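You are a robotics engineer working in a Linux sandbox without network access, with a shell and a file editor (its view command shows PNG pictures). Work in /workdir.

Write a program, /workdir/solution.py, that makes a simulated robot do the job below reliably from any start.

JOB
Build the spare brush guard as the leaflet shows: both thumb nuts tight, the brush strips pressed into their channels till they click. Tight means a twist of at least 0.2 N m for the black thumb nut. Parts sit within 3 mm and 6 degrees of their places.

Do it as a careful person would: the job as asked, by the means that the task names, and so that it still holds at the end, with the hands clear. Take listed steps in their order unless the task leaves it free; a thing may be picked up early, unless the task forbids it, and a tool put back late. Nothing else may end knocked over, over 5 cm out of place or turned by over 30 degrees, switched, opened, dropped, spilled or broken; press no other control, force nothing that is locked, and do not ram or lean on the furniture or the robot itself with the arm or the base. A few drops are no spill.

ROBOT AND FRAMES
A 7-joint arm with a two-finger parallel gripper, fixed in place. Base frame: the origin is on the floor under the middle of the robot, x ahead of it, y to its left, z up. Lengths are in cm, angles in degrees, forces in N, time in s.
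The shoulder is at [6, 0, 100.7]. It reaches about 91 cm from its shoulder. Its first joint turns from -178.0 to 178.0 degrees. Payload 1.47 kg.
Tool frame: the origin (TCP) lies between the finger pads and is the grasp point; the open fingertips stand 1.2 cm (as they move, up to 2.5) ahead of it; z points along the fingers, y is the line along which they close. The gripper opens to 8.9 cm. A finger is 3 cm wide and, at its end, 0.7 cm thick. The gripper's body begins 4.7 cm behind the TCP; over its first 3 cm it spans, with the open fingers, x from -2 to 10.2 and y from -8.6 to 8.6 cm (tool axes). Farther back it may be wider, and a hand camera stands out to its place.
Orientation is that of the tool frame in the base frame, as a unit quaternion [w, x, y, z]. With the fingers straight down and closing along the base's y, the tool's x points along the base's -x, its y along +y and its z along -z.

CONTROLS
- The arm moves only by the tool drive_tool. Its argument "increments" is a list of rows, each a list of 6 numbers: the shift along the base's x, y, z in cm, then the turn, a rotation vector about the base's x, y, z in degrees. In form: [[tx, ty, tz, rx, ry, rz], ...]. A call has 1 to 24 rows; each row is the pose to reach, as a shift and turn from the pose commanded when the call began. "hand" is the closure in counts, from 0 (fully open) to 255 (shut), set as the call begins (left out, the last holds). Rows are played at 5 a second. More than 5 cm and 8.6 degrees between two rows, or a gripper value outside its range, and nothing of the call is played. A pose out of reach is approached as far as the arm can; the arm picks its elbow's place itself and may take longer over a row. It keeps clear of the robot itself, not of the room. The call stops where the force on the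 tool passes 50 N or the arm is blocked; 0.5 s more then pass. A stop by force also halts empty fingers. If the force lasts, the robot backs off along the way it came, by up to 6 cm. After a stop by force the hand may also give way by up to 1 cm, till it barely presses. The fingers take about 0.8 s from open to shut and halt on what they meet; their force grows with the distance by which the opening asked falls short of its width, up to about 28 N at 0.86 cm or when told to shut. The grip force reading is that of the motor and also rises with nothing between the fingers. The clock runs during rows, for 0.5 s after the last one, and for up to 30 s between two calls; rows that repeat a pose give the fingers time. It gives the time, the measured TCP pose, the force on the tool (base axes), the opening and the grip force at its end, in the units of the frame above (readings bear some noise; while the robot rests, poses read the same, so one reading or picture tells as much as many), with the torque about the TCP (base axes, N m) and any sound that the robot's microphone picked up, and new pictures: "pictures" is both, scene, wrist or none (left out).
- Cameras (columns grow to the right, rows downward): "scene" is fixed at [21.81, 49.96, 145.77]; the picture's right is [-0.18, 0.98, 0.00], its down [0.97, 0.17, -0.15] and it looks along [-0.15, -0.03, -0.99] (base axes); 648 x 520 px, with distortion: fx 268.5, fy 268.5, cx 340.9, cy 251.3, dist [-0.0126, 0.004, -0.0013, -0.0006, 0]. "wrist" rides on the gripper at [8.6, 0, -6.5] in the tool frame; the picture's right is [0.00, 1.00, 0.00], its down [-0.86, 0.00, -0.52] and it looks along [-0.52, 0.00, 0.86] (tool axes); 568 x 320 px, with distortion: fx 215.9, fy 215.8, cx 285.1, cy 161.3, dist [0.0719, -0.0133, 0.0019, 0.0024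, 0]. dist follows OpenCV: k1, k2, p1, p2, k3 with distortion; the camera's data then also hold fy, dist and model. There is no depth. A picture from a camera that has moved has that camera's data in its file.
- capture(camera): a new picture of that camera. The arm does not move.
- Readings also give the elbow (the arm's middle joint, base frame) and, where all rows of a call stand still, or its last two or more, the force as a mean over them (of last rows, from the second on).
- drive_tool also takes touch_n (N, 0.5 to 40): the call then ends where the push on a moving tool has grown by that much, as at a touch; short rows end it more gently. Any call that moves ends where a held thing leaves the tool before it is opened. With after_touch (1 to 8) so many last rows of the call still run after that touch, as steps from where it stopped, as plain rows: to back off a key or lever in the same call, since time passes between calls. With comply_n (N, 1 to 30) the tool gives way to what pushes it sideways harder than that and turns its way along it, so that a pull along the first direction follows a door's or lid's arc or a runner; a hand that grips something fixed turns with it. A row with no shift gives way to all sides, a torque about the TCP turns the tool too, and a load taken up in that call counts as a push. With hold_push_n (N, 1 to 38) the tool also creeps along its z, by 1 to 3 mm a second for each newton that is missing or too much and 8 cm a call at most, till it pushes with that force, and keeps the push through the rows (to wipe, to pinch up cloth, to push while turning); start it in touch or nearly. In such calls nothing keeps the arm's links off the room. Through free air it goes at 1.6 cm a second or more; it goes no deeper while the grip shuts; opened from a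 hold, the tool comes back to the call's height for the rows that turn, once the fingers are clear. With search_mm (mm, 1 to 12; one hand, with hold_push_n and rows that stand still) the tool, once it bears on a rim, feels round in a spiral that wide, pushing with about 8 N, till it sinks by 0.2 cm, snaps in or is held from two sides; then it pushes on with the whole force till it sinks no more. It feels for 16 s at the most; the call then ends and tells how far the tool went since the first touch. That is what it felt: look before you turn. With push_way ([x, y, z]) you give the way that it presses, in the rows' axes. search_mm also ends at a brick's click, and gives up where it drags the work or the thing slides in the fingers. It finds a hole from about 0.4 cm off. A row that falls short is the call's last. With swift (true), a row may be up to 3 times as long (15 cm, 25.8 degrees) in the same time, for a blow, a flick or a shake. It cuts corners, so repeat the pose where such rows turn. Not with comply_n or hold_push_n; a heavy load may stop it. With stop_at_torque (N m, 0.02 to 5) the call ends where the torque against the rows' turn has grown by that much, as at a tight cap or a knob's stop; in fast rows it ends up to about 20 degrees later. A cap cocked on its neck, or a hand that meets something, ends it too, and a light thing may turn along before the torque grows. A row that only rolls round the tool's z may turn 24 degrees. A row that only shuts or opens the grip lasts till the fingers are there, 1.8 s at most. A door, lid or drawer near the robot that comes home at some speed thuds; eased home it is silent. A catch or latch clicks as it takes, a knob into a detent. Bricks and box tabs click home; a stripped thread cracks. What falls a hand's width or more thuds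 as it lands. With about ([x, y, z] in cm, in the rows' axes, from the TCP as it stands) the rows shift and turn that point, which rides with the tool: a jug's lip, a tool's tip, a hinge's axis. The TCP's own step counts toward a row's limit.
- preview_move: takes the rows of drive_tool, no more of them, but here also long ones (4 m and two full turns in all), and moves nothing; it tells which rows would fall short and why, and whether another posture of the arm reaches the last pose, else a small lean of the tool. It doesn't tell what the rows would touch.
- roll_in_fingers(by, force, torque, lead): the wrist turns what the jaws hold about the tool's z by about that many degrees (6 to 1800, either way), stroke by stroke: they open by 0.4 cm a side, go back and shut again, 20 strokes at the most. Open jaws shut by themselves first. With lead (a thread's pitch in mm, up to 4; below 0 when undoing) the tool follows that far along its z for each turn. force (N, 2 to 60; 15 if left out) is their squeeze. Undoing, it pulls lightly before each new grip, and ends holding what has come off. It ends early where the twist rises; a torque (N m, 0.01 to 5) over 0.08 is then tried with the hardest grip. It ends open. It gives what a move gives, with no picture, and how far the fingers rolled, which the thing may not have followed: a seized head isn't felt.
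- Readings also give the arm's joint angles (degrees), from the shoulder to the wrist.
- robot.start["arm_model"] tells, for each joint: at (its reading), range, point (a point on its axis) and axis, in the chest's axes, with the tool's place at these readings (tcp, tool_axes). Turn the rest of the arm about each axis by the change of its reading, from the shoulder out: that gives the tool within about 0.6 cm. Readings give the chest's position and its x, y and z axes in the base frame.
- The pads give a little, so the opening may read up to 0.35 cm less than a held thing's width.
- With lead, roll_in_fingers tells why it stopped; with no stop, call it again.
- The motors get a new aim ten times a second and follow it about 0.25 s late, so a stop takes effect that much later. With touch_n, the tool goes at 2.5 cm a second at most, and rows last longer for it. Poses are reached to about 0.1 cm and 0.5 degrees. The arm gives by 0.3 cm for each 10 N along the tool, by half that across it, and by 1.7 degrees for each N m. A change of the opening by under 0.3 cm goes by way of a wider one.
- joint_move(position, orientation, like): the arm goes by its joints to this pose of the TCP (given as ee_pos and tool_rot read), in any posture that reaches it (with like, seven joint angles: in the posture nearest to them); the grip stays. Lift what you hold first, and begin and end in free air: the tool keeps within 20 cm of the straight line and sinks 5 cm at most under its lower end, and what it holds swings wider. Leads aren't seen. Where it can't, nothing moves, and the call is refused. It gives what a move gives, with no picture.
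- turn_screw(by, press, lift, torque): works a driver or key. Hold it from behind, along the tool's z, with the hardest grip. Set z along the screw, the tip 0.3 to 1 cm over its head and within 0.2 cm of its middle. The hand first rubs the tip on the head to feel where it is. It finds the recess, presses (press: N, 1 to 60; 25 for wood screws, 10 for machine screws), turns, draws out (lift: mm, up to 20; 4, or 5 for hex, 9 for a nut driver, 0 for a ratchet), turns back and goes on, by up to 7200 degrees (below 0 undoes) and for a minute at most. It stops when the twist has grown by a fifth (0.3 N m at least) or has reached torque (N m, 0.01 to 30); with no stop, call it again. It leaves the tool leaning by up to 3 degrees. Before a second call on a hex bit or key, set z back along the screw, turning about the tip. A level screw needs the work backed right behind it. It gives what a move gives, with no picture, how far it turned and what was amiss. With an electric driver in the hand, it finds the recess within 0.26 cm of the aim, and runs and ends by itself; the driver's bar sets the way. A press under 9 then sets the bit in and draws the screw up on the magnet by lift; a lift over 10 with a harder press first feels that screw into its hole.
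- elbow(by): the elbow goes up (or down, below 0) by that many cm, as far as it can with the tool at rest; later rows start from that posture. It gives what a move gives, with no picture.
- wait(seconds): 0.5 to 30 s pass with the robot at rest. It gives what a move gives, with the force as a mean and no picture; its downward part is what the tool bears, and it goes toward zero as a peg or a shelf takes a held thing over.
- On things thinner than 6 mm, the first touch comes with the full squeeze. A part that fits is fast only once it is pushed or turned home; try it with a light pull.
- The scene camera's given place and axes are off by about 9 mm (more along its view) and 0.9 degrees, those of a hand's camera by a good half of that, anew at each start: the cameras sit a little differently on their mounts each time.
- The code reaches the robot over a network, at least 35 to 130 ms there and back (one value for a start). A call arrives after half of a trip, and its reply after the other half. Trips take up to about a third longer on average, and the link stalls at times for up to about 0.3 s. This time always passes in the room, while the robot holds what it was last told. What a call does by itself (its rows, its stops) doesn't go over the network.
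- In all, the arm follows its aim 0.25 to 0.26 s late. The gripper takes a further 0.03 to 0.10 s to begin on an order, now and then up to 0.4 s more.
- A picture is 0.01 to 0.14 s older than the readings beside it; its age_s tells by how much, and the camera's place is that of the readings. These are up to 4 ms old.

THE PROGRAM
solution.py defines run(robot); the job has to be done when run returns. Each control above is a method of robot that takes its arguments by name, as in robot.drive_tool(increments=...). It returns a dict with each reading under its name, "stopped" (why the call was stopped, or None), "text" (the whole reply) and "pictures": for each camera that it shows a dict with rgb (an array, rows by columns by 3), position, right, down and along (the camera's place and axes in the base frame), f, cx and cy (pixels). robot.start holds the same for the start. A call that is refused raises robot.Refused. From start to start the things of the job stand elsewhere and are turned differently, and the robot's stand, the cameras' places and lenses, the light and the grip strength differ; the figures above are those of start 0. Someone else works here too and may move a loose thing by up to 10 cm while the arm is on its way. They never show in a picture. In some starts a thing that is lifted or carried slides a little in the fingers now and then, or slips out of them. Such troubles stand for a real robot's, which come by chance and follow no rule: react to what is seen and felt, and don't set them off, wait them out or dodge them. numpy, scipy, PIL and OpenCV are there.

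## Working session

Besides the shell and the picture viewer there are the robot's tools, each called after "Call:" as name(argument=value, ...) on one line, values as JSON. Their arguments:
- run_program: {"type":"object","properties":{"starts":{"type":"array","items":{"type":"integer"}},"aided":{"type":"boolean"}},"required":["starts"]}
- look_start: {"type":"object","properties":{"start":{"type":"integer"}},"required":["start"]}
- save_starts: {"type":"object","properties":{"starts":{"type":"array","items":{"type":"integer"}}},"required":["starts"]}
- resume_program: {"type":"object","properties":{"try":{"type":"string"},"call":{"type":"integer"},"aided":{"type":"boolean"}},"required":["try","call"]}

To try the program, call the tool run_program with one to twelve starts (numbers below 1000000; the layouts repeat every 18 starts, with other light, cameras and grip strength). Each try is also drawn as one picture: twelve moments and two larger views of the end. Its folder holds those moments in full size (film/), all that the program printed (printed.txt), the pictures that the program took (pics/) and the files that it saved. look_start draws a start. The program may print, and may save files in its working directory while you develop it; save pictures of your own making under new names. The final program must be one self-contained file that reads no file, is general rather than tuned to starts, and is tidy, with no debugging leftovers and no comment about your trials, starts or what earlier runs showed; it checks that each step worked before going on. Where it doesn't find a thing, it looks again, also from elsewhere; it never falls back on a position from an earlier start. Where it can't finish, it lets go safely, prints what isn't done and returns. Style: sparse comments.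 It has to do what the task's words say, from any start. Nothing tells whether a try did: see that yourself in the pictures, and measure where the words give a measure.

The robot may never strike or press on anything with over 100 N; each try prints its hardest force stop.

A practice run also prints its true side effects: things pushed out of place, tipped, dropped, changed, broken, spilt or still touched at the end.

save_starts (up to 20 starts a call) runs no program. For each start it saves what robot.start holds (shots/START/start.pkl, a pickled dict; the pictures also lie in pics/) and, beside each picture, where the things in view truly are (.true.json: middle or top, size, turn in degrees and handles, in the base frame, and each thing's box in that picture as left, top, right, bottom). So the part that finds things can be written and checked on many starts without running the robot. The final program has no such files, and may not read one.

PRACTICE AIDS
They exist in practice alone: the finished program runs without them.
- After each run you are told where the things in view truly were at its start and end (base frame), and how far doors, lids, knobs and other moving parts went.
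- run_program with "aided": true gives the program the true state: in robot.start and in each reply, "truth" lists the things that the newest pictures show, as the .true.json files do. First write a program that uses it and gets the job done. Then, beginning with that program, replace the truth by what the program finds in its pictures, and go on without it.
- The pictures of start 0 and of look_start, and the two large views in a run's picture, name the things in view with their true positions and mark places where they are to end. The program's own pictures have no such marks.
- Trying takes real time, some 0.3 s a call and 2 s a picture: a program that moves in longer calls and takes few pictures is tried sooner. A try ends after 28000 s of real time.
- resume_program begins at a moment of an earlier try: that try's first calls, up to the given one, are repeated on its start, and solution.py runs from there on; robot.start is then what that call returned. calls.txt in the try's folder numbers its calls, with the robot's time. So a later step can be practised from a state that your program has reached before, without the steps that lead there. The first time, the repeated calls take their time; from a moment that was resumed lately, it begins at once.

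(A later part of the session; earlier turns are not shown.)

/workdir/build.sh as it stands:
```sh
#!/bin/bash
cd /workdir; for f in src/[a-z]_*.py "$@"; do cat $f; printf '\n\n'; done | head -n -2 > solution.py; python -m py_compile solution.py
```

```bash
cd /workdir && cat src/g_bench.py src/h_scout.py
```

```text
# ---------------------------------------------------------------- the bench: what lies where, and ways through it

Plan = collections.namedtuple("Plan", "cost part tool grip width stop")
DETOURS = np.vstack([(0, 0), circle(6, sides=8), circle(13, sides=8)])


def skewed(part):
    """Poses into which the closing fingers can tip or turn a part, each with its cost."""
    upright = abs(part.pose[2, 2]) > 0.99
    if part.kind in STRIPS and upright:
        return [(3.5, part.pose @ pose(turn=(angle, 0, 0))) for angle in (-7, 7)]
    if part.kind.round and not upright:
        return [(25, pose(part.middle, angle * UP) @ pose(-part.middle) @ part.pose) for angle in (-12, 12)]
    return []


class Bench:
    def __init__(self, robot):
        self.arm = Arm(robot)
        self.mount = np.eye(4)
        self.things = []
        self.held, self.in_hand, self.width = None, None, 0.0
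        self.area = None

    def all(self, kind):
        return [t for t in self.things if t.kind is kind]

    def relief(self, margin, without=None):
        return Relief([t for t in self.things if t is not without and t is not self.held], margin)

    def reliefs(self, without):
        return [self.relief(margin, without) for margin in (0.15, 0.45, 0.9, 1.6)]

    def snapshot(self):
        return View(self.arm.reply["pictures"]["wrist"], self.arm.gap, self.mount)

    def route(self, goal, points, margin):
        a, b = to_coords(self.arm.aim), to_coords(goal)
        twist = a[5] - heading(a[:3] - SHOULDER)
        if abs(twist) > 120 and twist * self.arm.joints[6] > 0:
            a[5] -= 360 * np.sign(twist)
        if norm(b[:2] - a[:2]) < 0.3 and norm(b[3:] - a[3:]) < 2:
            return np.array([a, b])
        options, direct = [], 1.1 * norm((b - a)[:3] * [1, 1, 1.5]) + 12
        reliefs = {penalty: self.relief(share * margin) for penalty, share in ((0, 1), (12, 0.5), (30, 0.15))}
        nooks = self.relief(3), Relief(self.all(LEAFLET), 7)
        for (penalty, relief), bulge in itertools.product(reliefs.items(), DETOURS):
            if any(cost < direct + penalty for cost, _ in options):
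                break
            length = norm(b[:2] - a[:2]) + 2 * norm(bulge)
            t = np.linspace(0, 1, 3 + int(max(length / 1.2, norm(b[3:] - a[3:]) / 5)))[:, None]
            path = a + t * (b - a)
            path[:, :2] += 4 * t * (1 - t) * bulge
            tools = from_coords(path)
            lift = margin + np.maximum(relief.overlap(apply(tools, points)), relief.overlap(posture(tools)[1]))
            need = path[:, 2] + lift
            need[[0, -1]] = np.maximum(need[[0, -1]], (a[2], b[2]))
            if not self.held:
                need = np.maximum(path[:, 2], np.minimum(np.maximum.accumulate(need), np.maximum.accumulate(need[::-1])[::-1]))
            apart = np.maximum(abs(np.subtract.outer(range(len(t)), range(len(t)))) - 2, 0)
            path[:, 2] = (need - apart).max(1)
            path = np.vstack([a, path, b])
            steps = norm(np.diff(path[:, :3], axis=0) * [1, 1, 1.5], axis=1)
            cost = steps.sum() + np.minimum(posture(from_coords(path))[0], 300).mean() * 3
            if self.held:
                # A load is kept low, and away from the table's edge and from nooks where a fall would lose it.
                load = apply(from_coords(path[1:]) @ self.in_hand, self.held.kind.middle)[:, 0]
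                cost += steps @ (np.maximum(load[:, 2] - TABLE - 3, 0) / 3 + np.maximum(beyond(self.area, load) + 3, 0)
                                 + np.minimum(nooks[0].height(load) - TABLE, 6) / 4 + 4 * (nooks[1].height(load) > TABLE))
            options.append((cost + penalty, path))
        return min(options, key=lambda option: option[0])[1]

    def outline(self, gap=None):
        """Points on the hand, while it goes to this opening, and on what it holds."""
        gap = gap or self.arm.gap
        points = hand_points(max(self.arm.gap, gap), min(self.arm.gap, gap))
        return np.vstack([points, apply(self.in_hand, self.held.kind.skin)]) if self.held else points

    def swing_over(self, goal, points):
        """Goes by the joints to a place over the goal, which also puts the elbow back up."""
        arm, relief = self.arm, self.relief(2.5)
        share = np.linspace(0, 1, 25)[:, None]
        ends = [arm.aim, goal]
        lifts = np.array([max(0.0, relief.overlap(apply(T, points)) + 2.6) for T in ends])
        for _ in range(4):
            start, end = raised(np.array(ends), lifts)
            if not np.isfinite(posture(end[None])[0][0]):
                return
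            if lifts[0] > 0.3:
                if arm.drive(arm.line(start, 3.0)):
                    return
                ends[0], lifts[0] = start, 0
            joints = arm.joints_for(end)
            overlap = relief.overlap(apply(arm.forward(arm.joints + share * (joints - arm.joints)), points)) + 2.0
            if overlap.max() <= 0:
                return arm.swing(end, joints)
            worst = share[overlap.argmax(), 0]
            lifts += min(overlap.max() + 1, 6) * np.minimum([2 - 2 * worst, 2 * worst], 1)

    def travel(self, goal, gap=None, picture=True):
        arm, points = self.arm, self.outline(gap)
        far = norm(at(goal)[:2] - at(arm.aim)[:2]) > 5 or norm(turn_of(goal @ inv(arm.aim))) > 25
        if far and not self.held:
            self.swing_over(goal, points)
        lift = self.relief(0.5).overlap(apply(arm.aim, points)) + 0.5
        if gap and abs(gap - arm.gap) > 0.2 and lift > 0:
            arm.rise(min(lift, 12), 2.0)
        for _ in range(2):
            path = self.route(goal, points, 1.1 if self.held else 2.0)
            stopped = arm.follow(path, 2.0 if self.held else 4.0, gap=gap, picture=picture)
            if not stopped:
                return self.snapshot() if picture else None
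            if stopped != "out of reach":
                break
            self.swing_over(goal, points)
        raise Trouble(f"the arm was stopped on its way: {stopped}")

    def look(self, target, distance, twist=None, tilt=10.0):
        """Looks at the target from above; twist is where the camera should stand, 0 being the far side."""
        target = np.asarray(target, float)
        out = heading(target - SHOULDER)
        if twist is None:
            twist = to_coords(self.arm.aim)[5] - out
        twists, tilts, further = grid(np.arange(-150, 151, 10), tilt + span(30, 10), (0, 4, 9)).T
        tools = spin(out + twists) @ DOWN @ pose(turn=np.outer(20 - tilts, (0, 1, 0)))
        sight = np.array([-np.sin(np.radians(20)), 0, np.cos(np.radians(20))])
        ahead = at(CAMERA) + np.outer(distance + further, sight)
        tools = pose(target - rotate(tools, ahead[:, None])[:, 0]) @ tools
        strain, limbs = posture(tools)
        cost = strain / 2 + abs(twists - twist) / 25 + abs(tilts - tilt) / 10 + further / 3
        gap = None if self.held else 8.9
        points, relief = self.outline(gap), self.relief(2.5)
        for i in np.argsort(cost)[:np.isfinite(cost).sum()]:
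            hand = np.vstack([apply(tools[i], points), limbs[i]])
            if relief.overlap(hand) < -2.6 and hand[:, 2].min() > TABLE + 9:
                return self.travel(tools[i], gap)
        raise Trouble("there is no room to look")

    def free_spots(self, part):
        """Level, roomy places to put a part down, the best first."""
        low, high, radius = self.area.min(0), self.area.max(0), part.kind.radius
        places = grid(np.arange(low[0], high[0]), np.arange(low[1], high[1]))
        ground = self.relief(0, part).height(places[:, None] + circle(radius + 0.5)).min(1)
        rises = [self.relief(radius + margin, part).height(places) - ground for margin in (1, 3, 7, 12)]
        cost = (np.minimum(rises, 8).T @ (50, 2, 0.5, 0.3) + abs(norm(places - SHOULDER[:2], axis=1) - 52) / 5
                + norm(places - part.middle[:2], axis=1) / 7 + np.maximum(beyond(self.area, places) + 5, 0) ** 2 / 3)
        order = np.argsort(cost)[:150]
        return thinned(np.c_[places, ground][order], 5)[:3]

    def plan(self, part, goal, thorough=True):
        """How to take a part to its goal; where no one grip serves, by way of a stop to grip it anew."""
        kind, reliefs = part.kind, self.reliefs(part)
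        chosen = kind.grip_costs < (np.inf if thorough else 4)
        grips, widths = kind.grips[chosen], kind.widths[chosen]

        def ease(T):
            cost, tools, lift = holds(kind, T, reliefs, grips, widths)
            take = np.where(lift > 0, np.inf, cost) + kind.grip_costs[chosen]
            put = np.where(lift > (0.65 if kind.round else 0.15), np.inf, cost + 8 * lift)
            return take, put.min(0), tools

        skews = [(0, part.pose)] + (skewed(part) if thorough else [])
        takes, _, tools = zip(*(ease(T) for _, T in skews))
        take, tools = np.vstack([t + cost for t, (cost, _) in zip(takes, skews)]), np.vstack(tools)
        stops, onward = [None], ease(goal)[1][None]
        for spot in self.free_spots(part) if thorough else ():
            if (take + onward.min(0)).min() < (25 if len(stops) == 1 else 90):
                break
            out = heading(spot - SHOULDER)
            rests = [pose(spot) @ spin(out + yaw) @ rest for rest in kind.rests[:3]
                     for yaw in ((0,) if kind.round and abs(rest[2, 2]) > 0.99 else range(0, 360, 60))]
            takes, puts = np.array([(t.min(0), p + 15) for t, p, _ in map(ease, rests)]).swapaxes(0, 1)
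            via = onward
            for _ in range(3):
                via = np.vstack([onward, puts + (takes + via.min(0)).min(1, keepdims=True)])
            stops, onward = stops + rests, via
        cost = take + onward.min(0)
        best = np.unravel_index(cost.argmin(), cost.shape)
        return Plan(cost[best], part, tools[best], grips[best[1]], widths[best[1]], stops[onward[:, best[1]].argmin()])
# ---------------------------------------------------------------- keeping track of the things

class Scout(Bench):
    def missing(self, kind):
        return kind.number - len(self.all(kind))

    def add(self, thing, score):
        if score < (0.52 if thing.kind.loose else 0.45) or any(norm(t.middle - thing.middle) < 1.5 for t in self.things if t.kind.loose):
            return
        self.things.append(thing)
        if thing.kind is LEAFLET:
            self.things.append(Thing(WALL, thing.pose))
        points = apply(thing.pose, thing.kind.hull)
        self.area = hull_of(points if self.area is None else np.vstack([self.area, points[:, :2]]))

    def add_best(self, found, views):
        for thing, score, weight in sorted(found, key=lambda f: -f[2]):
            if weight > 0 and self.missing(thing.kind):
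                self.add(turned_right(thing, views, self.things) if thing.kind is BOARD else thing, score)

    def discover(self, views, kinds=KINDS):
        """Adds what the pictures show of the missing things."""
        for kind in kinds:
            for strip in [strip for board in self.all(BOARD) for strip in in_pockets(board)]:
                if strip.kind is kind and self.missing(kind):
                    self.add(strip, likeness(strip, views, self.things, freedom(), [1.5]))
            if kind.colour and self.missing(kind):
                ground = self.relief(0).ground()
                places = [p for p in patches(kind, views) if ground.height(p) < TABLE + 5
                          and norm(p - SHOULDER[:2]) < 95 and (self.area is None or beyond(self.area, p) < 35)]
                found = [recognise([kind], p, ground.height(p), views, self.things) for p in places[:5]]
                self.add_best(found, views)
        small = [kind for kind in kinds if kind.round and self.missing(kind)]
        if small:
            ground = self.relief(0).ground()
            places = lumps(views, self.things, hull_of((self.area[:, None] + circle(13)).reshape(-1, 2)))
            places = [p for p in places if all(norm(t.middle[:2] - p) > 1.6 for t in self.things if t.kind.round)]
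            found = [recognise([SLEEVE, NUT], p, ground.height(p), views, self.things) for p in places[:14]]
            self.add_best(found, views)

    def overview(self, headings):
        if abs(heading(at(self.arm.tool) - SHOULDER) - headings[-1]) < np.ptp(headings) / 2:
            headings = headings[::-1]
        return [self.travel(pose(SHOULDER) @ spin(h) @ pose((45, 0, 11)) @ DOWN @ pose(turn=(0, 37, 0)), 8.9)
                for h in headings]

    def survey(self):
        """Finds the things, and the camera's true mount from pictures of the foot plate."""
        for headings in ((20, 45, 70), (5, 30, 55, 80), (-10, 15, 40, 65, 90)):
            self.things, self.area, self.mount[:] = [], None, np.eye(4)
            views = self.overview(headings)
            for view in np.roll(views, -(len(views) // 2)):
                self.discover([view], [LEAFLET, PLATE])
            if self.missing(LEAFLET) or self.missing(PLATE):
                continue
            plate = self.all(PLATE)[0]
            close = [self.look(at(plate.pose) + UP, 21, *way) for way in ((40, -20), (115, 20), (-20, 5), (-115, 20))]
            views += close
            fit([plate], views, [freedom(2, 0.05, 0, 5)], self.things, (12, 9, 6, 4, 3, 2, 1.5, 1.5), calibrate=True)
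            if min(likeness(plate, [view], self.things, freedom(), [1.5]) for view in close) > 0.6:
                break
        else:
            raise Trouble("the foot plate and the leaflet were not found")
        leaflet = self.all(LEAFLET)[0]
        likeness(leaflet, views, self.things, freedom(1, yaw=3), WIDE)
        self.all(WALL)[0].pose = leaflet.pose
        self.discover(views, [BOARD, CARRIER, PAN])
        for board in self.all(BOARD):
            views += [self.look(apply(board.pose, place)[0], 26, *way)
                      for place, *way in (((-5, -7, 0), -20, -10), ((10, 0, 0), -70, 10), ((0, 13, 0), -40, 0))]
            likeness(board, views, self.things, freedom(0.5, yaw=2))
        self.discover(views)

    def still_there(self, thing, views):
        """Brings the thing's pose up to date if the pictures show it about where it was."""
        before = thing.pose
        if thing.kind in STRIPS and any(norm(at(strip.pose) - at(before)) < 0.5
                                        for board in self.all(BOARD) for strip in in_pockets(board)):
            return colour_share(thing, views, self.things) > 0.5
        leeway = freedom(0.5, yaw=0 if thing.kind.round and abs(before[2, 2]) > 0.99 else 4)
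        tries = []
        for reaches, doubt in (((3, 2, 1.5, 1.5), 0), (WIDE, 0.03)):
            tries.append((likeness(thing, views, self.things, leeway, reaches) - doubt, thing.pose))
            thing.pose = before
        score, best = max(tries, key=lambda t: t[0])
        if score > 0.48:
            thing.pose = best
        return score > 0.48

    def locate_guard(self, views):
        """Brings the foot plate and all that is built on it up to date; tells whether it was seen."""
        guard = self.all(PLATE) + [t for t in self.things if t.seat]
        top = next((t for t in guard if t.kind is CARRIER), guard[0])
        before = top.pose
        if not self.still_there(top, views):
            others = [t for t in self.things if t not in guard]
            found = [recognise([top.kind], p, before[2, 3], views, others) for p in patches(top.kind, views)[:3]]
            found = [(weight, thing.pose) for thing, score, weight in found if score > 0.5 and weight > 15]
            if not found:
                return False
            top.pose = max(found, key=lambda f: f[0])[1]
        for thing in guard:
            if thing is not top:
                thing.pose = top.pose @ inv(before) @ thing.pose
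        return True

    def find_guard(self, views):
        """As locate_guard, but looks from higher up where these pictures do not show it."""
        place = at(self.all(PLATE)[0].pose)
        if not (self.locate_guard(views) or self.locate_guard([self.look(place, 32, twist) for twist in (None, 0)])):
            raise Trouble("the foot plate is not where it was")

    def rescan(self, place):
        """Looks at a place from three sides, forgets what has gone from there and adds what is new."""
        views = [self.look((*place[:2], TABLE + 1), 28, *way) for way in ((-70, 10), (0, -15), (70, 10))]
        self.locate_guard(views)
        for thing in [t for t in self.things if (t.kind.loose or t.kind is BOARD) and not t.seat]:
            near = best_views(views, thing.middle, [t for t in self.things if t is not thing], 3)
            if near and norm(thing.middle[:2] - place[:2]) < 15 and not self.still_there(thing, near):
                self.things.remove(thing)
        self.discover(views)

    def search(self, kind):
        """Looks over the whole table, nearest places first, till one more of the kind is found."""
        low, high = self.area.min(0), self.area.max(0)
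        places = grid(np.arange(low[0], high[0], 2), np.arange(low[1], high[1], 2))
        places = places[beyond(self.area, places) < -3]
        lacking = self.missing(kind)
        for place in thinned(places[np.argsort(norm(places - at(self.arm.tool)[:2], axis=1))], 17):
            self.rescan(place)
            if self.missing(kind) < lacking:
                return
        raise Trouble(f"a {kind.name} was not found")
```

```bash
cd /workdir && cat src/i_builder.py src/j_job.py
```

```text
# ---------------------------------------------------------------- handling parts

class Handler(Scout):
    def goal(self, seat):
        return raised(self.all(PLATE)[0].pose @ seat.pose, seat.loose)

    def choose(self, parts, seat):
        for thorough in (False, True):
            plan = min((self.plan(part, self.goal(seat), thorough) for part in parts), key=lambda p: p.cost)
            if plan.cost < 9:
                break
        if not np.isfinite(plan.cost):
            raise Trouble(f"there is no way to grip the {seat.kind.name}")
        return plan

    def holding(self):
        return -0.4 < self.arm.gap - self.width < 0.35

    def check_grip(self):
        if not self.holding():
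            raise Trouble(f"the {self.held.kind.name} is not in the fingers")

    def pick(self, plan, seat):
        arm, part = self.arm, plan.part
        for _ in range(3):
            before, opening = part.pose, min(plan.width + 2.5, 8.9)
            rise = np.clip(self.relief(0.3).overlap(apply(plan.tool, hand_points(opening, 0))) + 1.5, 4, 12)
            if not self.still_there(part, [self.travel(raised(plan.tool, rise), opening)]):
                raise Trouble(f"the {part.kind.name} is not where it was")
            if abs(apply(part.pose, part.kind.hull) - apply(before, part.kind.hull)).max() < 0.3:
                break
            plan = self.choose([part], seat)
        else:
            raise Trouble(f"the {part.kind.name} does not lie still")
        tool = part.pose @ inv(before) @ plan.tool
        if arm.descend(tool, plan.width + 1.0):
            arm.rise(2.0)
            raise Trouble(f"the fingers met something beside the {part.kind.name}")
        arm.drive(arm.aim, 0)
        self.held, self.width = part, plan.width
        self.in_hand = pose(at(inv(arm.tool) @ tool) * [1, 0, 1]) @ inv(plan.grip)
        self.check_grip()
        arm.rise(1.2, 0.6)
        self.check_grip()
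        return plan

    def see_in_hand(self, view):
        """Measures how the held part has slid or swung between the pads; a strip, seen end on, does not show that."""
        self.check_grip()
        part, (x, y, z) = self.held, view.tool[:3, :3].T
        part.pose = view.tool @ self.in_hand
        lever = at(part.pose) - at(view.tool) - z * (fingertip(self.width) - 0.5)
        loose = 0.0 if part.kind.round else 1.0
        shifts = [np.r_[way, 0, 0, 0] for way in (0.03 * x, 0.05 * y, 0.3 * UP)]
        turns = [np.r_[np.cross(np.radians(way), lever), way] for way in (2 * loose * x, 2 * y, loose * z)]
        leeway = np.transpose(shifts + turns)
        if part.kind not in STRIPS and likeness(part, [view], self.things, leeway, (6, 4, 3, 2, 1.5)) > 0.5:
            self.in_hand = inv(view.tool) @ part.pose
        part.pose = view.tool @ self.in_hand

    def tool_for(self, *targets):
        """The easiest target for the held part, the tool's pose there, and how far above it the fingers have to stop."""
        reliefs = self.reliefs(self.held)
        ways = [holds(self.held.kind, T, reliefs, inv(self.in_hand)[None], [self.width]) for T in targets]
        cost, tools, lift = (np.concatenate(a)[:, 0] for a in zip(*ways))
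        cost = cost + np.where(lift > 0.9, np.inf, 8 * lift) + norm(turn_of(tools @ inv(self.arm.aim)), axis=1) / 60
        best = cost.argmin()
        if not np.isfinite(cost[best]):
            raise Trouble(f"there is no room to put the {self.held.kind.name} down")
        return tools[best] @ self.in_hand, tools[best], lift[best]

    def let_go(self, T, seat=None):
        part, self.held = self.held, None
        part.pose, part.seat = T, seat
        self.arm.drive(self.arm.aim, max(self.width, self.arm.gap) + 1.0)
        self.arm.rise(np.ptp(part.heights) + 1.2)

    def put_down(self, *targets):
        slack = 3.0 if self.held.kind in STRIPS else 1.2
        target, tool, lift = self.tool_for(*targets)
        self.see_in_hand(self.travel(raised(tool, lift + slack)))
        target, tool, lift = self.tool_for(target)
        self.travel(raised(tool, lift + slack), picture=False)
        self.arm.rise(-slack - 0.1, 0.15, touch_n=2.5)
        self.let_go(target)

    def set_aside(self):
        """Puts the held part on a free spot, the right way up if the grip allows."""
        part = self.held
        part.pose = self.arm.tool @ self.in_hand
        spots = [pose(spot) @ spin(yaw) for spot in self.free_spots(part) for yaw in range(0, 360, 45)]
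        for rest in part.kind.rests:
            try:
                target = self.tool_for(*(spots @ rest))[0]
            except Trouble:
                continue
            return self.put_down(target)
        raise Trouble(f"there is no room to put the {part.kind.name} down")

    def line_up(self, seat):
        """Brings the held part over its seat; gives the tool's pose for the seat and the lift that the fingers need."""
        target, tool, _ = self.tool_for(self.goal(seat))
        way_round = inv(self.goal(seat)) @ target
        for _ in range(4):
            view = self.travel(raised(tool, seat.entry - seat.loose + 1.3))
            self.see_in_hand(view)
            self.find_guard([view])
            before, tool = tool, self.goal(seat) @ way_round @ inv(self.in_hand)
            if (norm(at(tool) - at(before)) < 0.6 and norm(turn_of(tool @ inv(before))) < 4
                    and norm(at(self.arm.tool) - at(view.tool)) < 1):
                points = hand_points(self.width + 1.0, self.width)
                return tool, np.clip(self.relief(0.15).overlap(apply(tool, points)) + 0.1, 0, 1)
            target, tool, _ = self.tool_for(self.goal(seat))
            way_round = inv(self.goal(seat)) @ target
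        raise Trouble(f"the {seat.kind.name} could not be lined up")

    def press(self, height):
        """Goes down to this height as far as light pushes take the tool; tells by how much it falls short."""
        arm, before = self.arm, np.inf
        while 0.15 < (short := at(arm.tool)[2] - height) < before - 0.12:
            before = short
            arm.rise(-short - 0.15, 0.15, touch_n=3.5)
            self.check_grip()
        return short

    def insert(self, seat):
        """Tells whether the held part went home: a strip by its click, the others by their depth."""
        arm = self.arm
        tool, lift = self.line_up(seat)
        above, bottom, clicks = arm.aim, at(tool)[2] + lift, arm.clicks
        arm.drive(arm.line(raised(tool, max(seat.entry - seat.loose, lift) + 0.4), 0.3), touch_n=3)
        short = self.press(bottom)
        if seat.kind in STRIPS:
            for push in (25, 36):
                if arm.clicks > clicks or not arm.feel_in(push):
                    break
            home = arm.clicks > clicks
        else:
            if short > 0.25:
                arm.feel_in(8)
                short = self.press(bottom)
            home = short < 0.3
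        if not home:
            self.check_grip()
            arm.rise(at(above)[2] - at(arm.tool)[2], 0.4, touch_n=15)
        return home

    def room_to_turn(self, nut):
        """The tool's pose on the nut where the longest free stroke begins, and the angle of that stroke."""
        centre = at(self.goal(nut.seat)) + UP * (1.05 - nut.seat.loose + fingertip(KNURL))
        tools = pose(centre) @ spin(heading(centre - SHOULDER) + span(140, 5)) @ DOWN
        strain, limbs = posture(tools)
        points = hand_points(KNURL + 0.9, KNURL)
        clear = np.isfinite(strain) & (self.relief(0.1, nut).overlap(apply(tools, points)) < 0)
        for high in (limbs, apply(tools, points[points[:, 2] < 0])):
            clear &= self.relief(0.6, nut).overlap(high) < 0
        free = np.flatnonzero(clear)
        stroke = max(np.split(free, np.flatnonzero(np.diff(free) > 1) + 1), key=len)
        if len(stroke) < 6:
            raise Trouble("there is no room to turn the thumb nut")
        return tools[stroke[-1]], 5.0 * np.ptp(stroke)

    def stroke(self, nut, start, sweep):
        """Grips the nut, turns it, lets go and turns back; tells whether the twist stopped it at the thread's end."""
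        arm = self.arm
        arm.drive(start, 0)
        if abs(arm.gap - KNURL) > 0.35:
            arm.drive(start, KNURL + 0.9)
            raise Trouble("the thumb nut is not between the fingers")
        # The twist that ends a stroke has a margin, which is given up if the pads slip before it is reached.
        twist = TIGHT + (0.06 if nut.turned < THREAD + 450 else 0.02)
        stopped = arm.roll(sweep, 23 if nut.turned + sweep < THREAD - 200 else 12, stop_at_torque=twist)
        turned = (heading((inv(start) @ arm.aim)[:3, 0]) + 30) % 360 - 30
        nut.turned += turned
        arm.drive(arm.aim, KNURL + 0.9)
        if arm.roll(-turned, 23) or (stopped and "torque" not in stopped):
            raise Trouble("the hand met something while it turned the thumb nut")
        return bool(stopped) and nut.turned > THREAD - 450

    def tighten(self, nut):
        """Turns the nut down; tells whether it has twice stood the full twist."""
        stops = 0
        for _ in range(4):
            start, sweep = self.room_to_turn(nut)
            before = at(self.goal(nut.seat))
            self.find_guard([self.travel(raised(start, 3.5), KNURL + 0.9)])
            start = nudged(start, at(self.goal(nut.seat)) - before)
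            if norm(at(raised(start, 3.5)) - at(self.arm.tool)) > 0.8:
                continue
            try:
                if self.arm.descend(start):
                    raise Trouble("the fingers met something beside the thumb nut")
                for _ in range(int(np.ceil(1350 / sweep))):
                    stops += self.stroke(nut, start, sweep)
                    if stops == 2:
                        return True
            finally:
                self.arm.rise(3.5)
        return False
# ---------------------------------------------------------------- the job

class Builder(Handler):
    def __init__(self, robot):
        super().__init__(robot)
        self.done, self.doubts = [], []

    def sits(self, part):
        """Measures from two sides, and in doubt from two more, whether the part sits in its place."""
        views = []
        for ways in (((-50, 25), (50, 25)), ((110, 30), (0, -10))):
            views += [self.look(at(self.goal(part.seat)) + UP, 20, *way) for way in ways]
            self.find_guard(views)
            part.pose = wanted = self.all(PLATE)[0].pose @ part.seat.pose
            score = likeness(part, views, self.things, freedom(0.2, 0.3, 2, 0 if part.kind.round else 2), (5, 3, 2, 1.5))
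            off = part.middle - apply(wanted, part.kind.middle)[0]
            turned = norm(turn_of(part.pose @ inv(wanted)))
            part.pose = wanted
            if score > 0.45 and max(norm(off[:2]), abs(off[2])) < 0.3 and turned < 6:
                return True
        return False

    def finish(self, part):
        seat, fast = part.seat, part.kind in STRIPS
        if part.kind is NUT:
            fast = self.tighten(part)
        if not self.sits(part):
            if not fast:
                part.seat, part.turned = None, 0.0
                raise Trouble(f"the {part.kind.name} does not sit in its place")
            self.doubts.append(f"a {part.kind.name} is fast, but was not seen to sit in its place")
        elif part.kind is NUT and not fast:
            self.doubts.append("a thumb nut is turned down, but the pads slipped before it was felt to be tight")
        self.done.append(seat)

    def fill(self, seat):
        """Takes the next step toward filling the seat."""
        part = next((t for t in self.things if t.seat is seat), self.held)
        loose = [t for t in self.all(seat.kind) if not t.seat]
        if self.held:
            if any(self.insert(seat) for _ in range(1 if part.kind in STRIPS else 2)):
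                return self.let_go(self.goal(seat), seat)
            self.set_aside()
            if part.kind in STRIPS:
                self.things.remove(part)
            raise Trouble(f"the {part.kind.name} did not go home")
        if part:
            self.finish(part)
        elif loose:
            plan = self.pick(self.choose(loose, seat), seat)
            if plan.stop is not None:
                self.put_down(plan.stop)
        else:
            self.search(seat.kind)

    def recover(self, regrip):
        part = self.held
        if part and not self.holding():
            self.let_go(self.arm.tool @ self.in_hand)
            self.things.remove(part)
        elif part and regrip:
            self.set_aside()
        self.rescan(at(self.arm.tool))

    def build(self):
        self.survey()
        for seat in SEATS:
            failures, upset = 0, False
            while seat not in self.done:
                try:
                    if upset:
                        self.recover(regrip=failures % 2 == 0)
                    upset = False
                    self.fill(seat)
                except Trouble:
                    failures, upset = failures + 1, not upset or bool(self.held)
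                    if failures > PATIENCE:
                        raise

    def leave(self):
        """Puts down what is held and takes the hand clear of everything."""
        try:
            if self.held and self.holding():
                self.set_aside()
        except Trouble:
            self.arm.rise(TABLE - at(self.arm.tool)[2], 0.4, touch_n=3)
        if self.held:
            self.let_go(self.arm.tool @ self.in_hand)
        self.arm.rise(max(1.0, TABLE + 24 - at(self.arm.tool)[2]), 2.0)


def run(robot):
    builder = Builder(robot)
    try:
        builder.build()
    except Trouble as trouble:
        left = [seat.kind.name for seat in SEATS if seat not in builder.done]
        print(f"Stopped, because {trouble}. Not done: {', '.join(left)}.")
    builder.leave()
    for doubt in builder.doubts:
        print(f"Not sure: {doubt}.")
    if len(builder.done) == len(SEATS) and not builder.doubts:
        print("The brush guard is built.")
```

```bash
cd /workdir && cat dev/recorder.py dev/data.py dev/cases.py dev/t14.py dev/ed.py dev/drops.py dev/t8.py dev/show.py dev/v.py; ls; ls runs 2>/dev/null | tail -30
```

```text
import pickle as _pk, time as _time
np.set_printoptions(precision=2, suppress=True, linewidth=170)
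_ALL = KINDS + (WALL,)
class Recorder:
    def __init__(s, robot):
        s.r = robot; s.start = robot.start; s.Refused = robot.Refused; s.log = []
        s.keep('start', {}, robot.start)
    def keep(s, name, kw, o):
        o = dict(o); o['note'] = None
        o['pictures'] = {k: v for k, v in o['pictures'].items() if k == 'wrist'}
        s.log.append((name, kw, o))
    def __getattr__(s, name):
        def call(**kw):
            o = getattr(s.r, name)(**kw); s.keep(name, kw, o); return o
        return call
def _fmt(a):
    return f'{a:.2f}' if isinstance(a, (float, np.floating)) else str(a)
class Traced(Builder):
    states = []
    def note(s, *a):
        line = f"{len(s.arm.robot.log) - 1} t{s.arm.reply['time']:.0f} " + ' '.join(map(_fmt, a))
        open('notes.txt', 'a').write(line + '\n')
        if a[0] == 'TROUBLE': print(line.replace('TROUBLE the ', '').replace('arm was stopped on its way: stopped in', '')[:70])
    def state(s, tag):
        s.states.append(dict(tag=tag, call=len(s.arm.robot.log) - 1, mount=s.mount.copy(), area=s.area, aim=s.arm.aim, in_hand=s.in_hand, width=s.width,
            held=s.things.index(s.held) if s.held else None, done=[SEATS.index(d) for d in s.done],
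            things=[(_ALL.index(t.kind), t.pose, SEATS.index(t.seat) if t.seat else None) for t in s.things]))
    def restore(s, st):
        s.mount[:] = st['mount']; s.area = st['area']; s.arm.aim = st['aim']; s.in_hand = st['in_hand']; s.width = st.get('width', 0); s.done = [SEATS[i] for i in st['done']]; s.things = []
        for k, T, seat in st['things']:
            s.things.append(Thing(_ALL[k], T)); s.things[-1].seat = None if seat is None else SEATS[seat]
        s.held = None if st['held'] is None else s.things[st['held']]
    def snapshot(s):
        s.state('view'); return super().snapshot()
    def fill(s, seat):
        s.state('fill'); s.note('fill', SEATS.index(seat))
        try: return super().fill(seat)
        except Trouble as e: s.note('TROUBLE', e); raise
    def recover(s, regrip):
        try: return super().recover(regrip)
        except Trouble as e: s.note('TROUBLE', '(recover)', e); raise
    def sits(s, part):
        global likeness
        orig = likeness
        def spy(t, *a):
            m, T = t.middle, t.pose; q = orig(t, *a)
            if t is part and a[2][2, 2]: s.note('inspect', t.kind.name, q, t.middle - m, norm(turn_of(t.pose @ inv(T))))
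            return q
        likeness = spy
        try: return super().sits(part)
        finally: likeness = orig
    def add(s, t, q):
        n = len(s.things); super().add(t, q)
        if len(s.things) > n and s.arm.reply['time'] > 50: s.note('found', t.kind.name, q, t.middle, t.pose[:3, 2])
    def choose(s, parts, seat):
        p = super().choose(parts, seat)
        s.note('plan', p.part.kind.name, p.cost, to_coords(p.tool), 'stop', None if p.stop is None else (at(p.stop), p.stop[:3, 2])); return p
    def see_in_hand(s, view):
        a = s.in_hand; super().see_in_hand(view); m = s.held.kind.middle
        s.note(' in hand', (apply(s.in_hand, m) - apply(a, m))[0], turn_of(s.in_hand @ inv(a)), fit([s.held], [view], [freedom()], s.things, [1.5]))
    def still_there(s, t, views):
        a = t.middle; r = super().still_there(t, views)
        q, n = fit([t], views, [freedom()], s.things, [1.5]); s.note(' there', t.kind.name, r, (t.middle - a)[:2], q[0], int(n[0])); return r
RESUME = None
_run = run
def run(robot):
    global Builder
    r = Recorder(robot); t0 = _time.time()
    if RESUME: r.start = {**RESUME['start'], **r.start}
    b = Traced(r); Builder = lambda robot: b
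    if RESUME: b.restore(RESUME); b.survey = lambda: None
    try: _run(r)
    finally:
        _pk.dump(r.log, open('log.pkl', 'wb')); _pk.dump(b.states, open('states.pkl', 'wb'))
        print('real', round(_time.time() - t0), 'cpu', round(_time.process_time()))
import glob,pickle,sys,types
import numpy as np
np.set_printoptions(precision=2,suppress=True,linewidth=190)
for f in sorted(glob.glob('/workdir/src/[a-z]_*.py')): exec(compile(open(f).read(),f,'exec'))
exec(open('/workdir/dev/collect.py').read().split('def job')[0])
SETS={int(f.split('start')[1].split('/')[0]):f for f in sorted(glob.glob('/workdir/runs/01[2-4]_start*/log.pkl'))}
def load(i,mount=None):
    L=[];note=None
    for k,(_,_,o) in enumerate(pickle.load(open(SETS.get(i,i),'rb'))):
        note=o['note'] or note; o['call']=k
        if o['pictures']: o['note']=note; note=None; L.append(o)
    mount=np.eye(4) if mount is None else mount
    V=[View(o['pictures']['wrist'],o['finger_gap'],mount) for o in L]
    T={}
    for o,v in zip(L,V):
        v.o=o
        for t in o.get('truth',[]):
            if t['name'] in NAMES and not any(k[0]==t['name'] and norm(np.subtract(k[1],t['centre']))<.5 for k in T):
                T[(t['name'],tuple(t['centre']))]=th=true_thing(t); th.true=t
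    return V,list(T.values())
def draw(v,things,s=3,others=(),crop=None):
    im=cv2.resize((255*(v.rgb[...,::-1]/255)**.75).astype('uint8'),None,fx=s,fy=s,interpolation=cv2.INTER_CUBIC)
    for t in things:
        P,uv,n,_=v.edges(t.kind,t.pose,[o for o in others if o is not t and o.kind is not LEAFLET])
        if not len(P): continue
        m=v.nearest_edges(uv,n,1.5)
        for p,d in zip(uv,m): cv2.circle(im,tuple(np.int32(((p+.5)*s-.5)*16)),14,(0,255,0) if abs(d)<.9 else (0,0,255),-1,cv2.LINE_AA,4)
    if crop:
        c=(v.project(things[0].middle)+.5)*s; im=cv2.warpAffine(im,np.array([[1,0,crop[0]//2-int(c[0])],[0,1,crop[1]//2-int(c[1])]],float),crop)
    return im
def tile(A,cols,labels=None,out='a'):
    A=list(A)
    for a,l in zip(A,labels or []): cv2.putText(a,str(l),(2,12),0,.42,(0,255,255))
    while len(A)%cols: A.append(A[0]*0)
    cv2.imwrite(f'/workdir/pics/{out}.png',np.vstack([np.hstack(A[i:i+cols]) for i in range(0,len(A),cols)]))
def err(t,T0): return np.r_[at(t.pose)-at(T0),turn_of(t.pose@inv(T0))[2]]
def loadcal(i):
    M=pickle.load(open('/workdir/data/mounts.pkl','rb'))[i]
    V,T=load(i,M[0])
    for t,P in zip(T,M[1]): t.pose=P
    return V,T
exec(open('/workdir/dev/recorder.py').read().split('RESUME = None')[0])
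class Replay:
    def __init__(s,run,start):
        s.dir=glob.glob(f'/workdir/runs/*{run}_start{start}')[0]; s.L=pickle.load(open(s.dir+'/log.pkl','rb')); s.S=pickle.load(open(s.dir+'/states.pkl','rb'))
    def at(s,call,tag=None):
        st=[x for x in s.S if x['call']<=call and tag in(None,x['tag'])]; st=[x for x in st if x['call']==st[-1]['call']][0]
        class R: start={**s.L[0][2],**s.L[st['call']][2]}
        b=Builder(R); Traced.restore(b,st); b.note=lambda *a:print(*map(_fmt,a)); return b
    def views(s,b,lo,hi=None):
        V=[]
        for k in range(lo,(hi or lo)+1):
            o=s.L[k][2]
            if o['pictures']: V.append(View(o['pictures']['wrist'],o['finger_gap'],b.mount)); V[-1].o=o; V[-1].call=k
        return V
from data import *
import time,os
def cases(kinds,runs=None):
    for d in sorted(glob.glob('/workdir/runs/020_start*')):
        s=d.split('start')[1]
        if runs and int(s) not in runs: continue
        R=Replay('020',s)
        for k,lo,mid,hi,t in pickle.load(open(d+'/cases.pkl','rb')):
            if _ALL[k] in kinds:
                b=R.at(lo,'drop'); yield f'{s}/{lo}',b,_ALL[k],t,R.views(b,lo,mid-1),R.views(b,mid,hi)
    if SLEEVE in kinds:
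      for run,s,c,p in ((15,4,98,(30.8,30.2)),(17,0,68,(32.4,33.6)),(17,0,105,(51.9,39.2)),(17,0,163,(46.4,13.5))):
        if runs and s not in runs: continue
        R=Replay(run,s); b=R.at(c,'view'); V=R.views(b,c-7,c)[-3:]
        t=[t for v in V for t in v.o['truth'] if norm(np.subtract(t['centre'][:2],p))<.5][0]
        b.things=[x for x in b.things if not(x.kind is SLEEVE and norm(x.middle[:2]-(44.06,31.56))<1)]
        yield f'{run}.{s}/{c}',b,SLEEVE,t,V,[]
def both(f):
    import multiprocessing as mp
    with mp.Pool(2) as P: return sum(P.map(f,[(20,23,25,26,4),(28,29,31,34,0)]),[])
from cases import *
A=[];lab=[]
for name,b,k,t,V,C in cases([SLEEVE]):
    if 20<t['tilt']<160:
        th=Thing(k,pose(t['centre'])@pose(-k.middle))
        for v in (V+C[1:3] if C else V+V[:2]):
            im=draw(v,[],3); c=(v.project(th.middle)+.5)*3; A.append(cv2.warpAffine(im,np.array([[1,0,70-int(c[0])],[0,1,60-int(c[1])]],float),(140,120))); lab.append(name if v is V[0] else '')
tile(A,10,lab)
def sub(f,*pairs):
    f='/workdir/'+(f if '/' in f else [g for g in __import__('glob').glob('src/'+f+'_*',root_dir='/workdir')][0]); s=open(f).read()
    for a,b in zip(pairs[::2],pairs[1::2]):
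        if isinstance(a,tuple):
            i=s.index(a[0]); j=s.index(a[1],i) if a[1] else len(s); s=s[:i]+b+s[j:]
        else:
            assert s.count(a)==1,(s.count(a),a); s=s.replace(a,b)
    open(f,'w').write(s)
def run(robot):
    r = Recorder(robot); b = Traced(r); a=b.arm; rng=np.random.default_rng(int(robot.start['pictures']['wrist']['rgb'].sum()))
    b.note=lambda *a:None; cases=[]
    def truths(views,name): return list({tuple(t['centre']):t for v in views for t in v if t['name'].endswith(name)}.values())
    try:
        b.survey()
        for k in (1,6,3,2,7,4,9,8,0,5):
          try:
            seat=SEATS[k]; kind=seat.kind
            parts=[t for t in b.all(kind) if not hasattr(t,'dropped')]
            plan=b.pick(b.choose(parts,seat),seat); part=b.held; part.dropped=True
            tool=b.tool_for(b.goal(seat))[1]; goal=raised(tool,seat.entry+1.3)
            path=b.route(goal,b.outline(),1.1); n=len(path)
            big=kind in (PAN,CARRIER)
            cut=max(3,int(n*rng.uniform(*((.55,.95) if big else (.3,.6) if kind in STRIPS else (.25,1)))))
            path=path[:cut]; path[2:,2]+=0 if big else rng.uniform(0,3)
            if kind is SLEEVE or kind in STRIPS: path[:,3:5]+=np.linspace(0,1,cut)[:,None]*unit(a.aim[:2,0])*12
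            a.follow(path,2.0)
            a.drive(a.line(nudged(a.aim,unit((path[-1]-path[-3])[:3]*[1,1,0])*(0 if big else 2.5)+UP*.5),1.0),min(8.9,b.width+6)); b.held=None; a.rise(9,2); b.things.remove(part)
            b.state('drop'); lo=len(r.log); place=at(a.tool)
            for way in ((-70, 10), (0, -15), (70, 10)): b.look((*place[:2], TABLE + 1), 28, *way)
            T=truths([o['truth'] for _,_,o in r.log[lo:] if o['pictures']],kind.name)
            T=[t for t in T if all(norm(t['centre']-o.middle)>1 for o in b.all(kind))]
            if not T: print(kind.name,'lost'); continue
            t=T[0]; mid=len(r.log)
            rest=kind.rests[1] if t['tilt']>45 and not big else np.eye(4)
            part.pose=pose(t['centre'])@spin(t['yaw']+90*(kind is LONG_STRIP))@pose(turn=turn_of(rest))@pose(-kind.middle); b.things.append(part)
            for way in ((115,30),(35,25),(-35,-25),(-115,30)): b.look(t['centre'],19,*way)
            cases.append((_ALL.index(kind),lo,mid,len(r.log)-1,t)); print(kind.name[-6:],t['tilt'],t['foot_top_z'][0],end=' | ')
          except Trouble as e:
            print('T',str(e)[:40],end=' | ')
            if b.held: p=b.held; b.let_go(a.tool@b.in_hand); b.things.remove(p)
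          except ValueError: pass
    finally:
        _pk.dump(r.log, open('log.pkl', 'wb')); _pk.dump(b.states, open('states.pkl', 'wb')); _pk.dump(cases, open('cases.pkl', 'wb'))
from data import *
import time
class R: pass
def hook(b,T):
    orig=b.add; b.notes=[]
    def add(t,q):
        e=min([norm(t.middle[:2]-o.true['centre'][:2]) for o in T if o.kind is t.kind],default=99); n=len(b.things); orig(t,q); took=len(b.things)>n
        nm=t.kind.name.split()[-1][:3]
        if e<1.5: b.notes.append(f"{nm}{q*100:.0f}"+('' if took else '-')+(f'(e{e:.1f})' if e>.25 and t.kind not in(LEAFLET,PLATE) else ''))
        elif q>.45: b.notes.append(f"[{'TOOK' if took else ''}{nm}{q*100:.0f}]")
    b.add=add
if __name__=='__main__':
  for i in sorted(SETS):
    V,T=load(i); r=R(); r.start=V[0].o; b=Scout(r); b.mount=V[0].mount; it=iter(V[1:])
    if i not in (1,7,8,9,10,14,16): it=iter(V[1:8]+V[10:13])
    if i==9: it=iter(V[1:4]+[v for k,v in enumerate(load('/workdir/runs/013_start9/log.pkl',b.mount)[0]) if k in(4,5,6,7,10,11,12)])
    b.travel=b.look=lambda *a,**k: next(it); hook(b,T); t0=time.time()
    try: b.survey()
    except (Trouble,StopIteration) as e: print('FAIL',repr(e))
    print(i,' '.join(b.notes),'missing',[k.name for k in KINDS if b.missing(k)],round(time.time()-t0))
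import pickle,sys,glob,numpy as np
from scipy.spatial.transform import Rotation as R
np.set_printoptions(precision=2,suppress=True,linewidth=200)
d=glob.glob(f'/workdir/runs/*{sys.argv[1]}_start{sys.argv[2]}')[0]
L=pickle.load(open(d+'/log.pkl','rb'))
for rg in sys.argv[3:]:
  a,b=map(int,rg.split('-'))
  for i in range(a,min(b+1,len(L))):
    n,kw,o=L[i]; kw=dict(kw); inc=kw.pop('increments',None); kw.pop('push_way',0)
    print(i,f"t{o['time']:.1f}",n[:5] if inc is None else f'{len(inc)}x{np.round(inc[-1],1)[[2,5]]}',' '.join(f'{k[:5]}={v}' for k,v in kw.items()) if inc else '',o['ee_pos'],'F',o['ft_force'],'M',o['moment'],'g',o['finger_gap'],(o['stopped'] or '')[8:50],o.get('heard',''),o.get('the tool went since the first touch',''))
"""v.py run start call[,call..] [run start calls ...]: overlays"""
from data import *
import os
A=[];lab=[]; S=float(os.environ.get('S',1.5)); crop=os.environ.get('C')
a=sys.argv[1:]
for run,start,calls in zip(a[::3],a[1::3],a[2::3]):
    R=Replay(run,start)
    for c in map(int,calls.split(',')):
        b=R.at(c); v=R.views(b,c)[0]
        if b.held: b.held.pose=v.tool@b.in_hand
        T=[t for t in b.things if t.kind not in (WALL,)]
        im=draw(v,[] if os.environ.get('RAW') else T,S,T)
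        if crop: x,y,w,h=[int(int(k)*S) for k in crop.split(',')]; im=im[y:y+h,x:x+w].copy()
        A.append(im); lab.append(f'{run}/{start}/{c}')
tile(A,int(os.environ.get('N',2)),lab)
__pycache__
bak
build.sh
data
dev
ov.py
pics
runs
shots
solution.py
src
start0
013_start3
013_start4
013_start5
013_start9
014_start1
014_start10
014_start14
014_start16
014_start7
014_start8
014_start9
015_start1
015_start4
016_start1
017_start0
017_start1
017_start3
017_start4
017_start6
017_start9
018_start1
019_start3
020_start20
020_start23
020_start25
020_start26
020_start28
020_start29
020_start31
020_start34
```

```bash
cd /workdir && sed -i 's/^import time,os/import time,os\n_ALL=KINDS+(WALL,)/' dev/cases.py && tar czf bak/src_1545.tgz src dev/*.py && ./build.sh dev/recorder.py && cd dev && python t14.py; du -sh /workdir/runs; df -h /workdir | tail -1
```

```text
1.7G	/workdir/runs
/dev/vda        252G  3.1G   79G   4% /
```

Call:
run_program(starts=[37,38,41,43], aided=true)

```text
start 37: the program ran to its end; ended at 582 s after 290 calls; force stops 0; side effects: none; picture: runs/021_start37/film.png
truly, at the start (base frame, cm): guard foot plate middle [37.7, 35.2, 76.6], turned 28.0 degrees; catch pan middle [21.5, 46.8, 74.8], turned 66.0 degrees; spacer sleeve middle [66.8, 12.5, 75.0], turned 58.0 degrees; spacer sleeve middle [44.3, 51.1, 75.0], turned -157.0 degrees; spacer sleeve middle [64.0, 22.0, 75.6], turned -174.0 degrees; spacer sleeve middle [56.3, 9.9, 75.6], turned 86.0 degrees; brush carrier middle [31.9, 58.3, 74.7], turned -43.0 degrees; black thumb nut middle [40.9, 20.9, 75.4], turned 79.0 degrees; black thumb nut middle [53.9, 39.5, 74.8], turned -135.0 degrees; long brush strip middle [57.9, 29.2, 77.9], turned -135.0 degrees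; short brush strip middle [53.1, 26.5, 77.9], turned -45.0 degrees; short brush strip middle [60.9, 18.8, 77.9], turned -45.0 degrees; guard leaflet middle [54.3, 55.7, 88.7], turned -44.0 degrees; brush board middle [55.2, 20.9, 74.6], turned -45.0 degrees
truly, at the end (base frame, cm): guard foot plate middle [37.7, 35.1, 76.6], turned 28.0 degrees; catch pan middle [37.7, 35.1, 76.0], turned 28.0 degrees; brush carrier middle [37.7, 35.1, 77.9], turned 28.0 degrees; black thumb nut middle [29.8, 35.4, 78.6], turned 66.0 degrees; black thumb nut middle [41.8, 41.9, 78.6], turned -118.0 degrees; long brush strip middle [34.3, 33.3, 81.2], turned -152.0 degrees; short brush strip middle [39.6, 31.5, 81.2], turned 28.0 degrees; short brush strip middle [35.8, 38.7, 81.2], turned 28.0 degrees; brush board middle [55.2, 20.9, 74.6], turned -45.0 degrees; guard leaflet middle [54.3, 55.7, 88.7], turned -44.0 degrees
truly, parts that move: sample box left side turns from 90 (shut) to 0 (open) degrees: 0 at the start, 0 to 0 on the way, 0 at the end; sample box left back ear turns from 90 (shut) to 0 (open) degrees: 0 at the start, 0 to 0 on the way, 0 at the end
The brush guard is built.
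real 491 cpu 22

start 38: the program ran to its end; ended at 694 s after 383 calls; force stops 0; side effects: none; picture: runs/021_start38/film.png
truly, at the start (base frame, cm): guard foot plate middle [32.4, 52.3, 76.6], turned -45.0 degrees; catch pan middle [2.3, 63.7, 74.8], turned 140.0 degrees; spacer sleeve middle [13.7, 52.6, 75.0], turned 89.0 degrees; spacer sleeve middle [42.4, 39.7, 75.6], turned 36.0 degrees; spacer sleeve middle [46.6, 49.3, 75.0], turned -116.0 degrees; spacer sleeve middle [62.1, 32.9, 75.6], turned 166.0 degrees; brush carrier middle [16.2, 68.6, 74.7], turned 124.0 degrees; black thumb nut middle [23.0, 45.5, 74.8], turned -101.0 degrees; black thumb nut middle [29.8, 41.0, 74.8], turned 160.0 degrees; long brush strip middle [50.4, 38.9, 77.9], turned -128.0 degrees; short brush strip middle [45.9, 35.6, 77.9], turned -38.0 degrees; short brush strip middle [54.6, 28.9, 77.9], turned -38.0 degrees
truly, at the end (base frame, cm): guard foot plate middle [32.4, 52.2, 76.6], turned -46.0 degrees; catch pan middle [32.4, 52.2, 76.0], turned 134.0 degrees; brush carrier middle [32.5, 52.2, 77.9], turned -46.0 degrees; black thumb nut middle [30.5, 59.9, 78.6], turned -82.0 degrees; black thumb nut middle [40.0, 50.1, 78.6], turned 101.0 degrees; long brush strip middle [29.8, 55.0, 81.2], turned -46.0 degrees; short brush strip middle [29.5, 49.4, 81.2], turned -47.0 degrees; short brush strip middle [35.4, 55.0, 81.2], turned -46.0 degrees; guard leaflet middle [46.6, 63.5, 88.7], turned -46.0 degrees; brush board middle [48.8, 30.3, 74.6], turned -38.0 degrees
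truly, parts that move: sample box left lid wing turns from 90 (shut) to 0 (open) degrees: 0 at the start, 0 to 0 on the way, 0 at the end
The brush guard is built.
real 587 cpu 22

start 41: the program ran to its end; ended at 848 s after 552 calls; force stops 0; side effects: none; picture: runs/021_start41/film.png
truly, at the start (base frame, cm): guard foot plate middle [37.9, 55.2, 76.6], turned -63.0 degrees; catch pan middle [23.1, 46.0, 74.8], turned -45.0 degrees; spacer sleeve middle [71.8, 35.9, 75.0], turned -132.0 degrees; spacer sleeve middle [50.5, 48.4, 75.0], turned 112.0 degrees; spacer sleeve middle [47.0, 38.2, 75.0], turned 137.0 degrees; spacer sleeve middle [63.4, 16.1, 75.0], turned -110.0 degrees; brush carrier middle [23.6, 68.3, 74.7], turned 32.0 degrees; black thumb nut middle [37.0, 29.2, 74.8], turned 117.0 degrees; black thumb nut middle [31.0, 42.6, 74.8], turned 46.0 degrees; long brush strip middle [59.2, 35.9, 77.9], turned -135.0 degrees; short brush strip middle [54.4, 33.2, 77.9], turned -45.0 degrees; short brush strip middle [62.2, 25.5, 77.9], turned -45.0 degrees; guard leaflet middle [59.1, 57.5, 88.7], turned -44.0 degrees
truly, at the end (base frame, cm): guard foot plate middle [37.9, 55.2, 76.6], turned -63.0 degrees; catch pan middle [37.9, 55.3, 76.0], turned -63.0 degrees; brush carrier middle [37.9, 55.3, 77.9], turned -63.0 degrees; black thumb nut middle [44.5, 51.0, 78.6], turned 130.0 degrees; black thumb nut middle [38.4, 63.1, 78.6], turned 60.0 degrees; long brush strip middle [36.2, 58.8, 81.2], turned -63.0 degrees; short brush strip middle [34.3, 53.5, 81.2], turned -63.0 degrees; short brush strip middle [41.6, 57.2, 81.2], turned -63.0 degrees; guard leaflet middle [59.1, 57.5, 88.7], turned -44.0 degrees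; brush board middle [56.6, 27.6, 74.6], turned -45.0 degrees
truly, parts that move: sample box left back ear turns from 90 (shut) to 0 (open) degrees: 0 at the start, 0 to 0 on the way, 0 at the end; sample box left lid wing turns from 90 (shut) to 0 (open) degrees: 0 at the start, 0 to 0 on the way, 0 at the end
The brush guard is built.
real 932 cpu 21

start 43: the program ran to its end; ended at 602 s after 336 calls; force stops 0; side effects: none; picture: runs/021_start43/film.png
truly, at the start (base frame, cm): guard foot plate middle [35.3, 40.6, 76.6], turned -43.0 degrees; catch pan middle [15.0, 48.4, 74.8], turned 39.0 degrees; spacer sleeve middle [34.9, 27.3, 75.0], turned -157.0 degrees; spacer sleeve middle [51.3, 9.2, 75.6], turned 19.0 degrees; spacer sleeve middle [28.6, 27.7, 75.0], turned -124.0 degrees; spacer sleeve middle [48.4, 40.8, 75.0], turned -61.0 degrees; brush carrier middle [21.4, 60.3, 74.7], turned -54.0 degrees; black thumb nut middle [71.0, 25.4, 74.8], turned 30.0 degrees; black thumb nut middle [25.5, 35.5, 74.8], turned 70.0 degrees; long brush strip middle [52.2, 28.9, 77.9], turned -135.0 degrees; short brush strip middle [47.4, 26.2, 77.9], turned -45.0 degrees; short brush strip middle [55.2, 18.4, 77.9], turned -45.0 degrees
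truly, at the end (base frame, cm): guard foot plate middle [35.3, 40.6, 76.6], turned -43.0 degrees; catch pan middle [35.4, 40.6, 76.0], turned -43.0 degrees; brush carrier middle [35.3, 40.6, 77.9], turned -43.0 degrees; black thumb nut middle [43.0, 38.9, 78.6], turned 7.0 degrees; black thumb nut middle [33.1, 48.1, 78.6], turned 31.0 degrees; long brush strip middle [32.4, 43.3, 81.2], turned -43.0 degrees; short brush strip middle [32.5, 37.6, 81.2], turned -43.0 degrees; short brush strip middle [38.1, 43.7, 81.2], turned -43.0 degrees; guard leaflet middle [46.9, 55.2, 88.7], turned -45.0 degrees; brush board middle [49.5, 20.5, 74.6], turned -45.0 degrees
truly, parts that move: sample box left side turns from 90 (shut) to 0 (open) degrees: 0 at the start, 0 to 0 on the way, 0 at the end
The brush guard is built.
real 502 cpu 21
```

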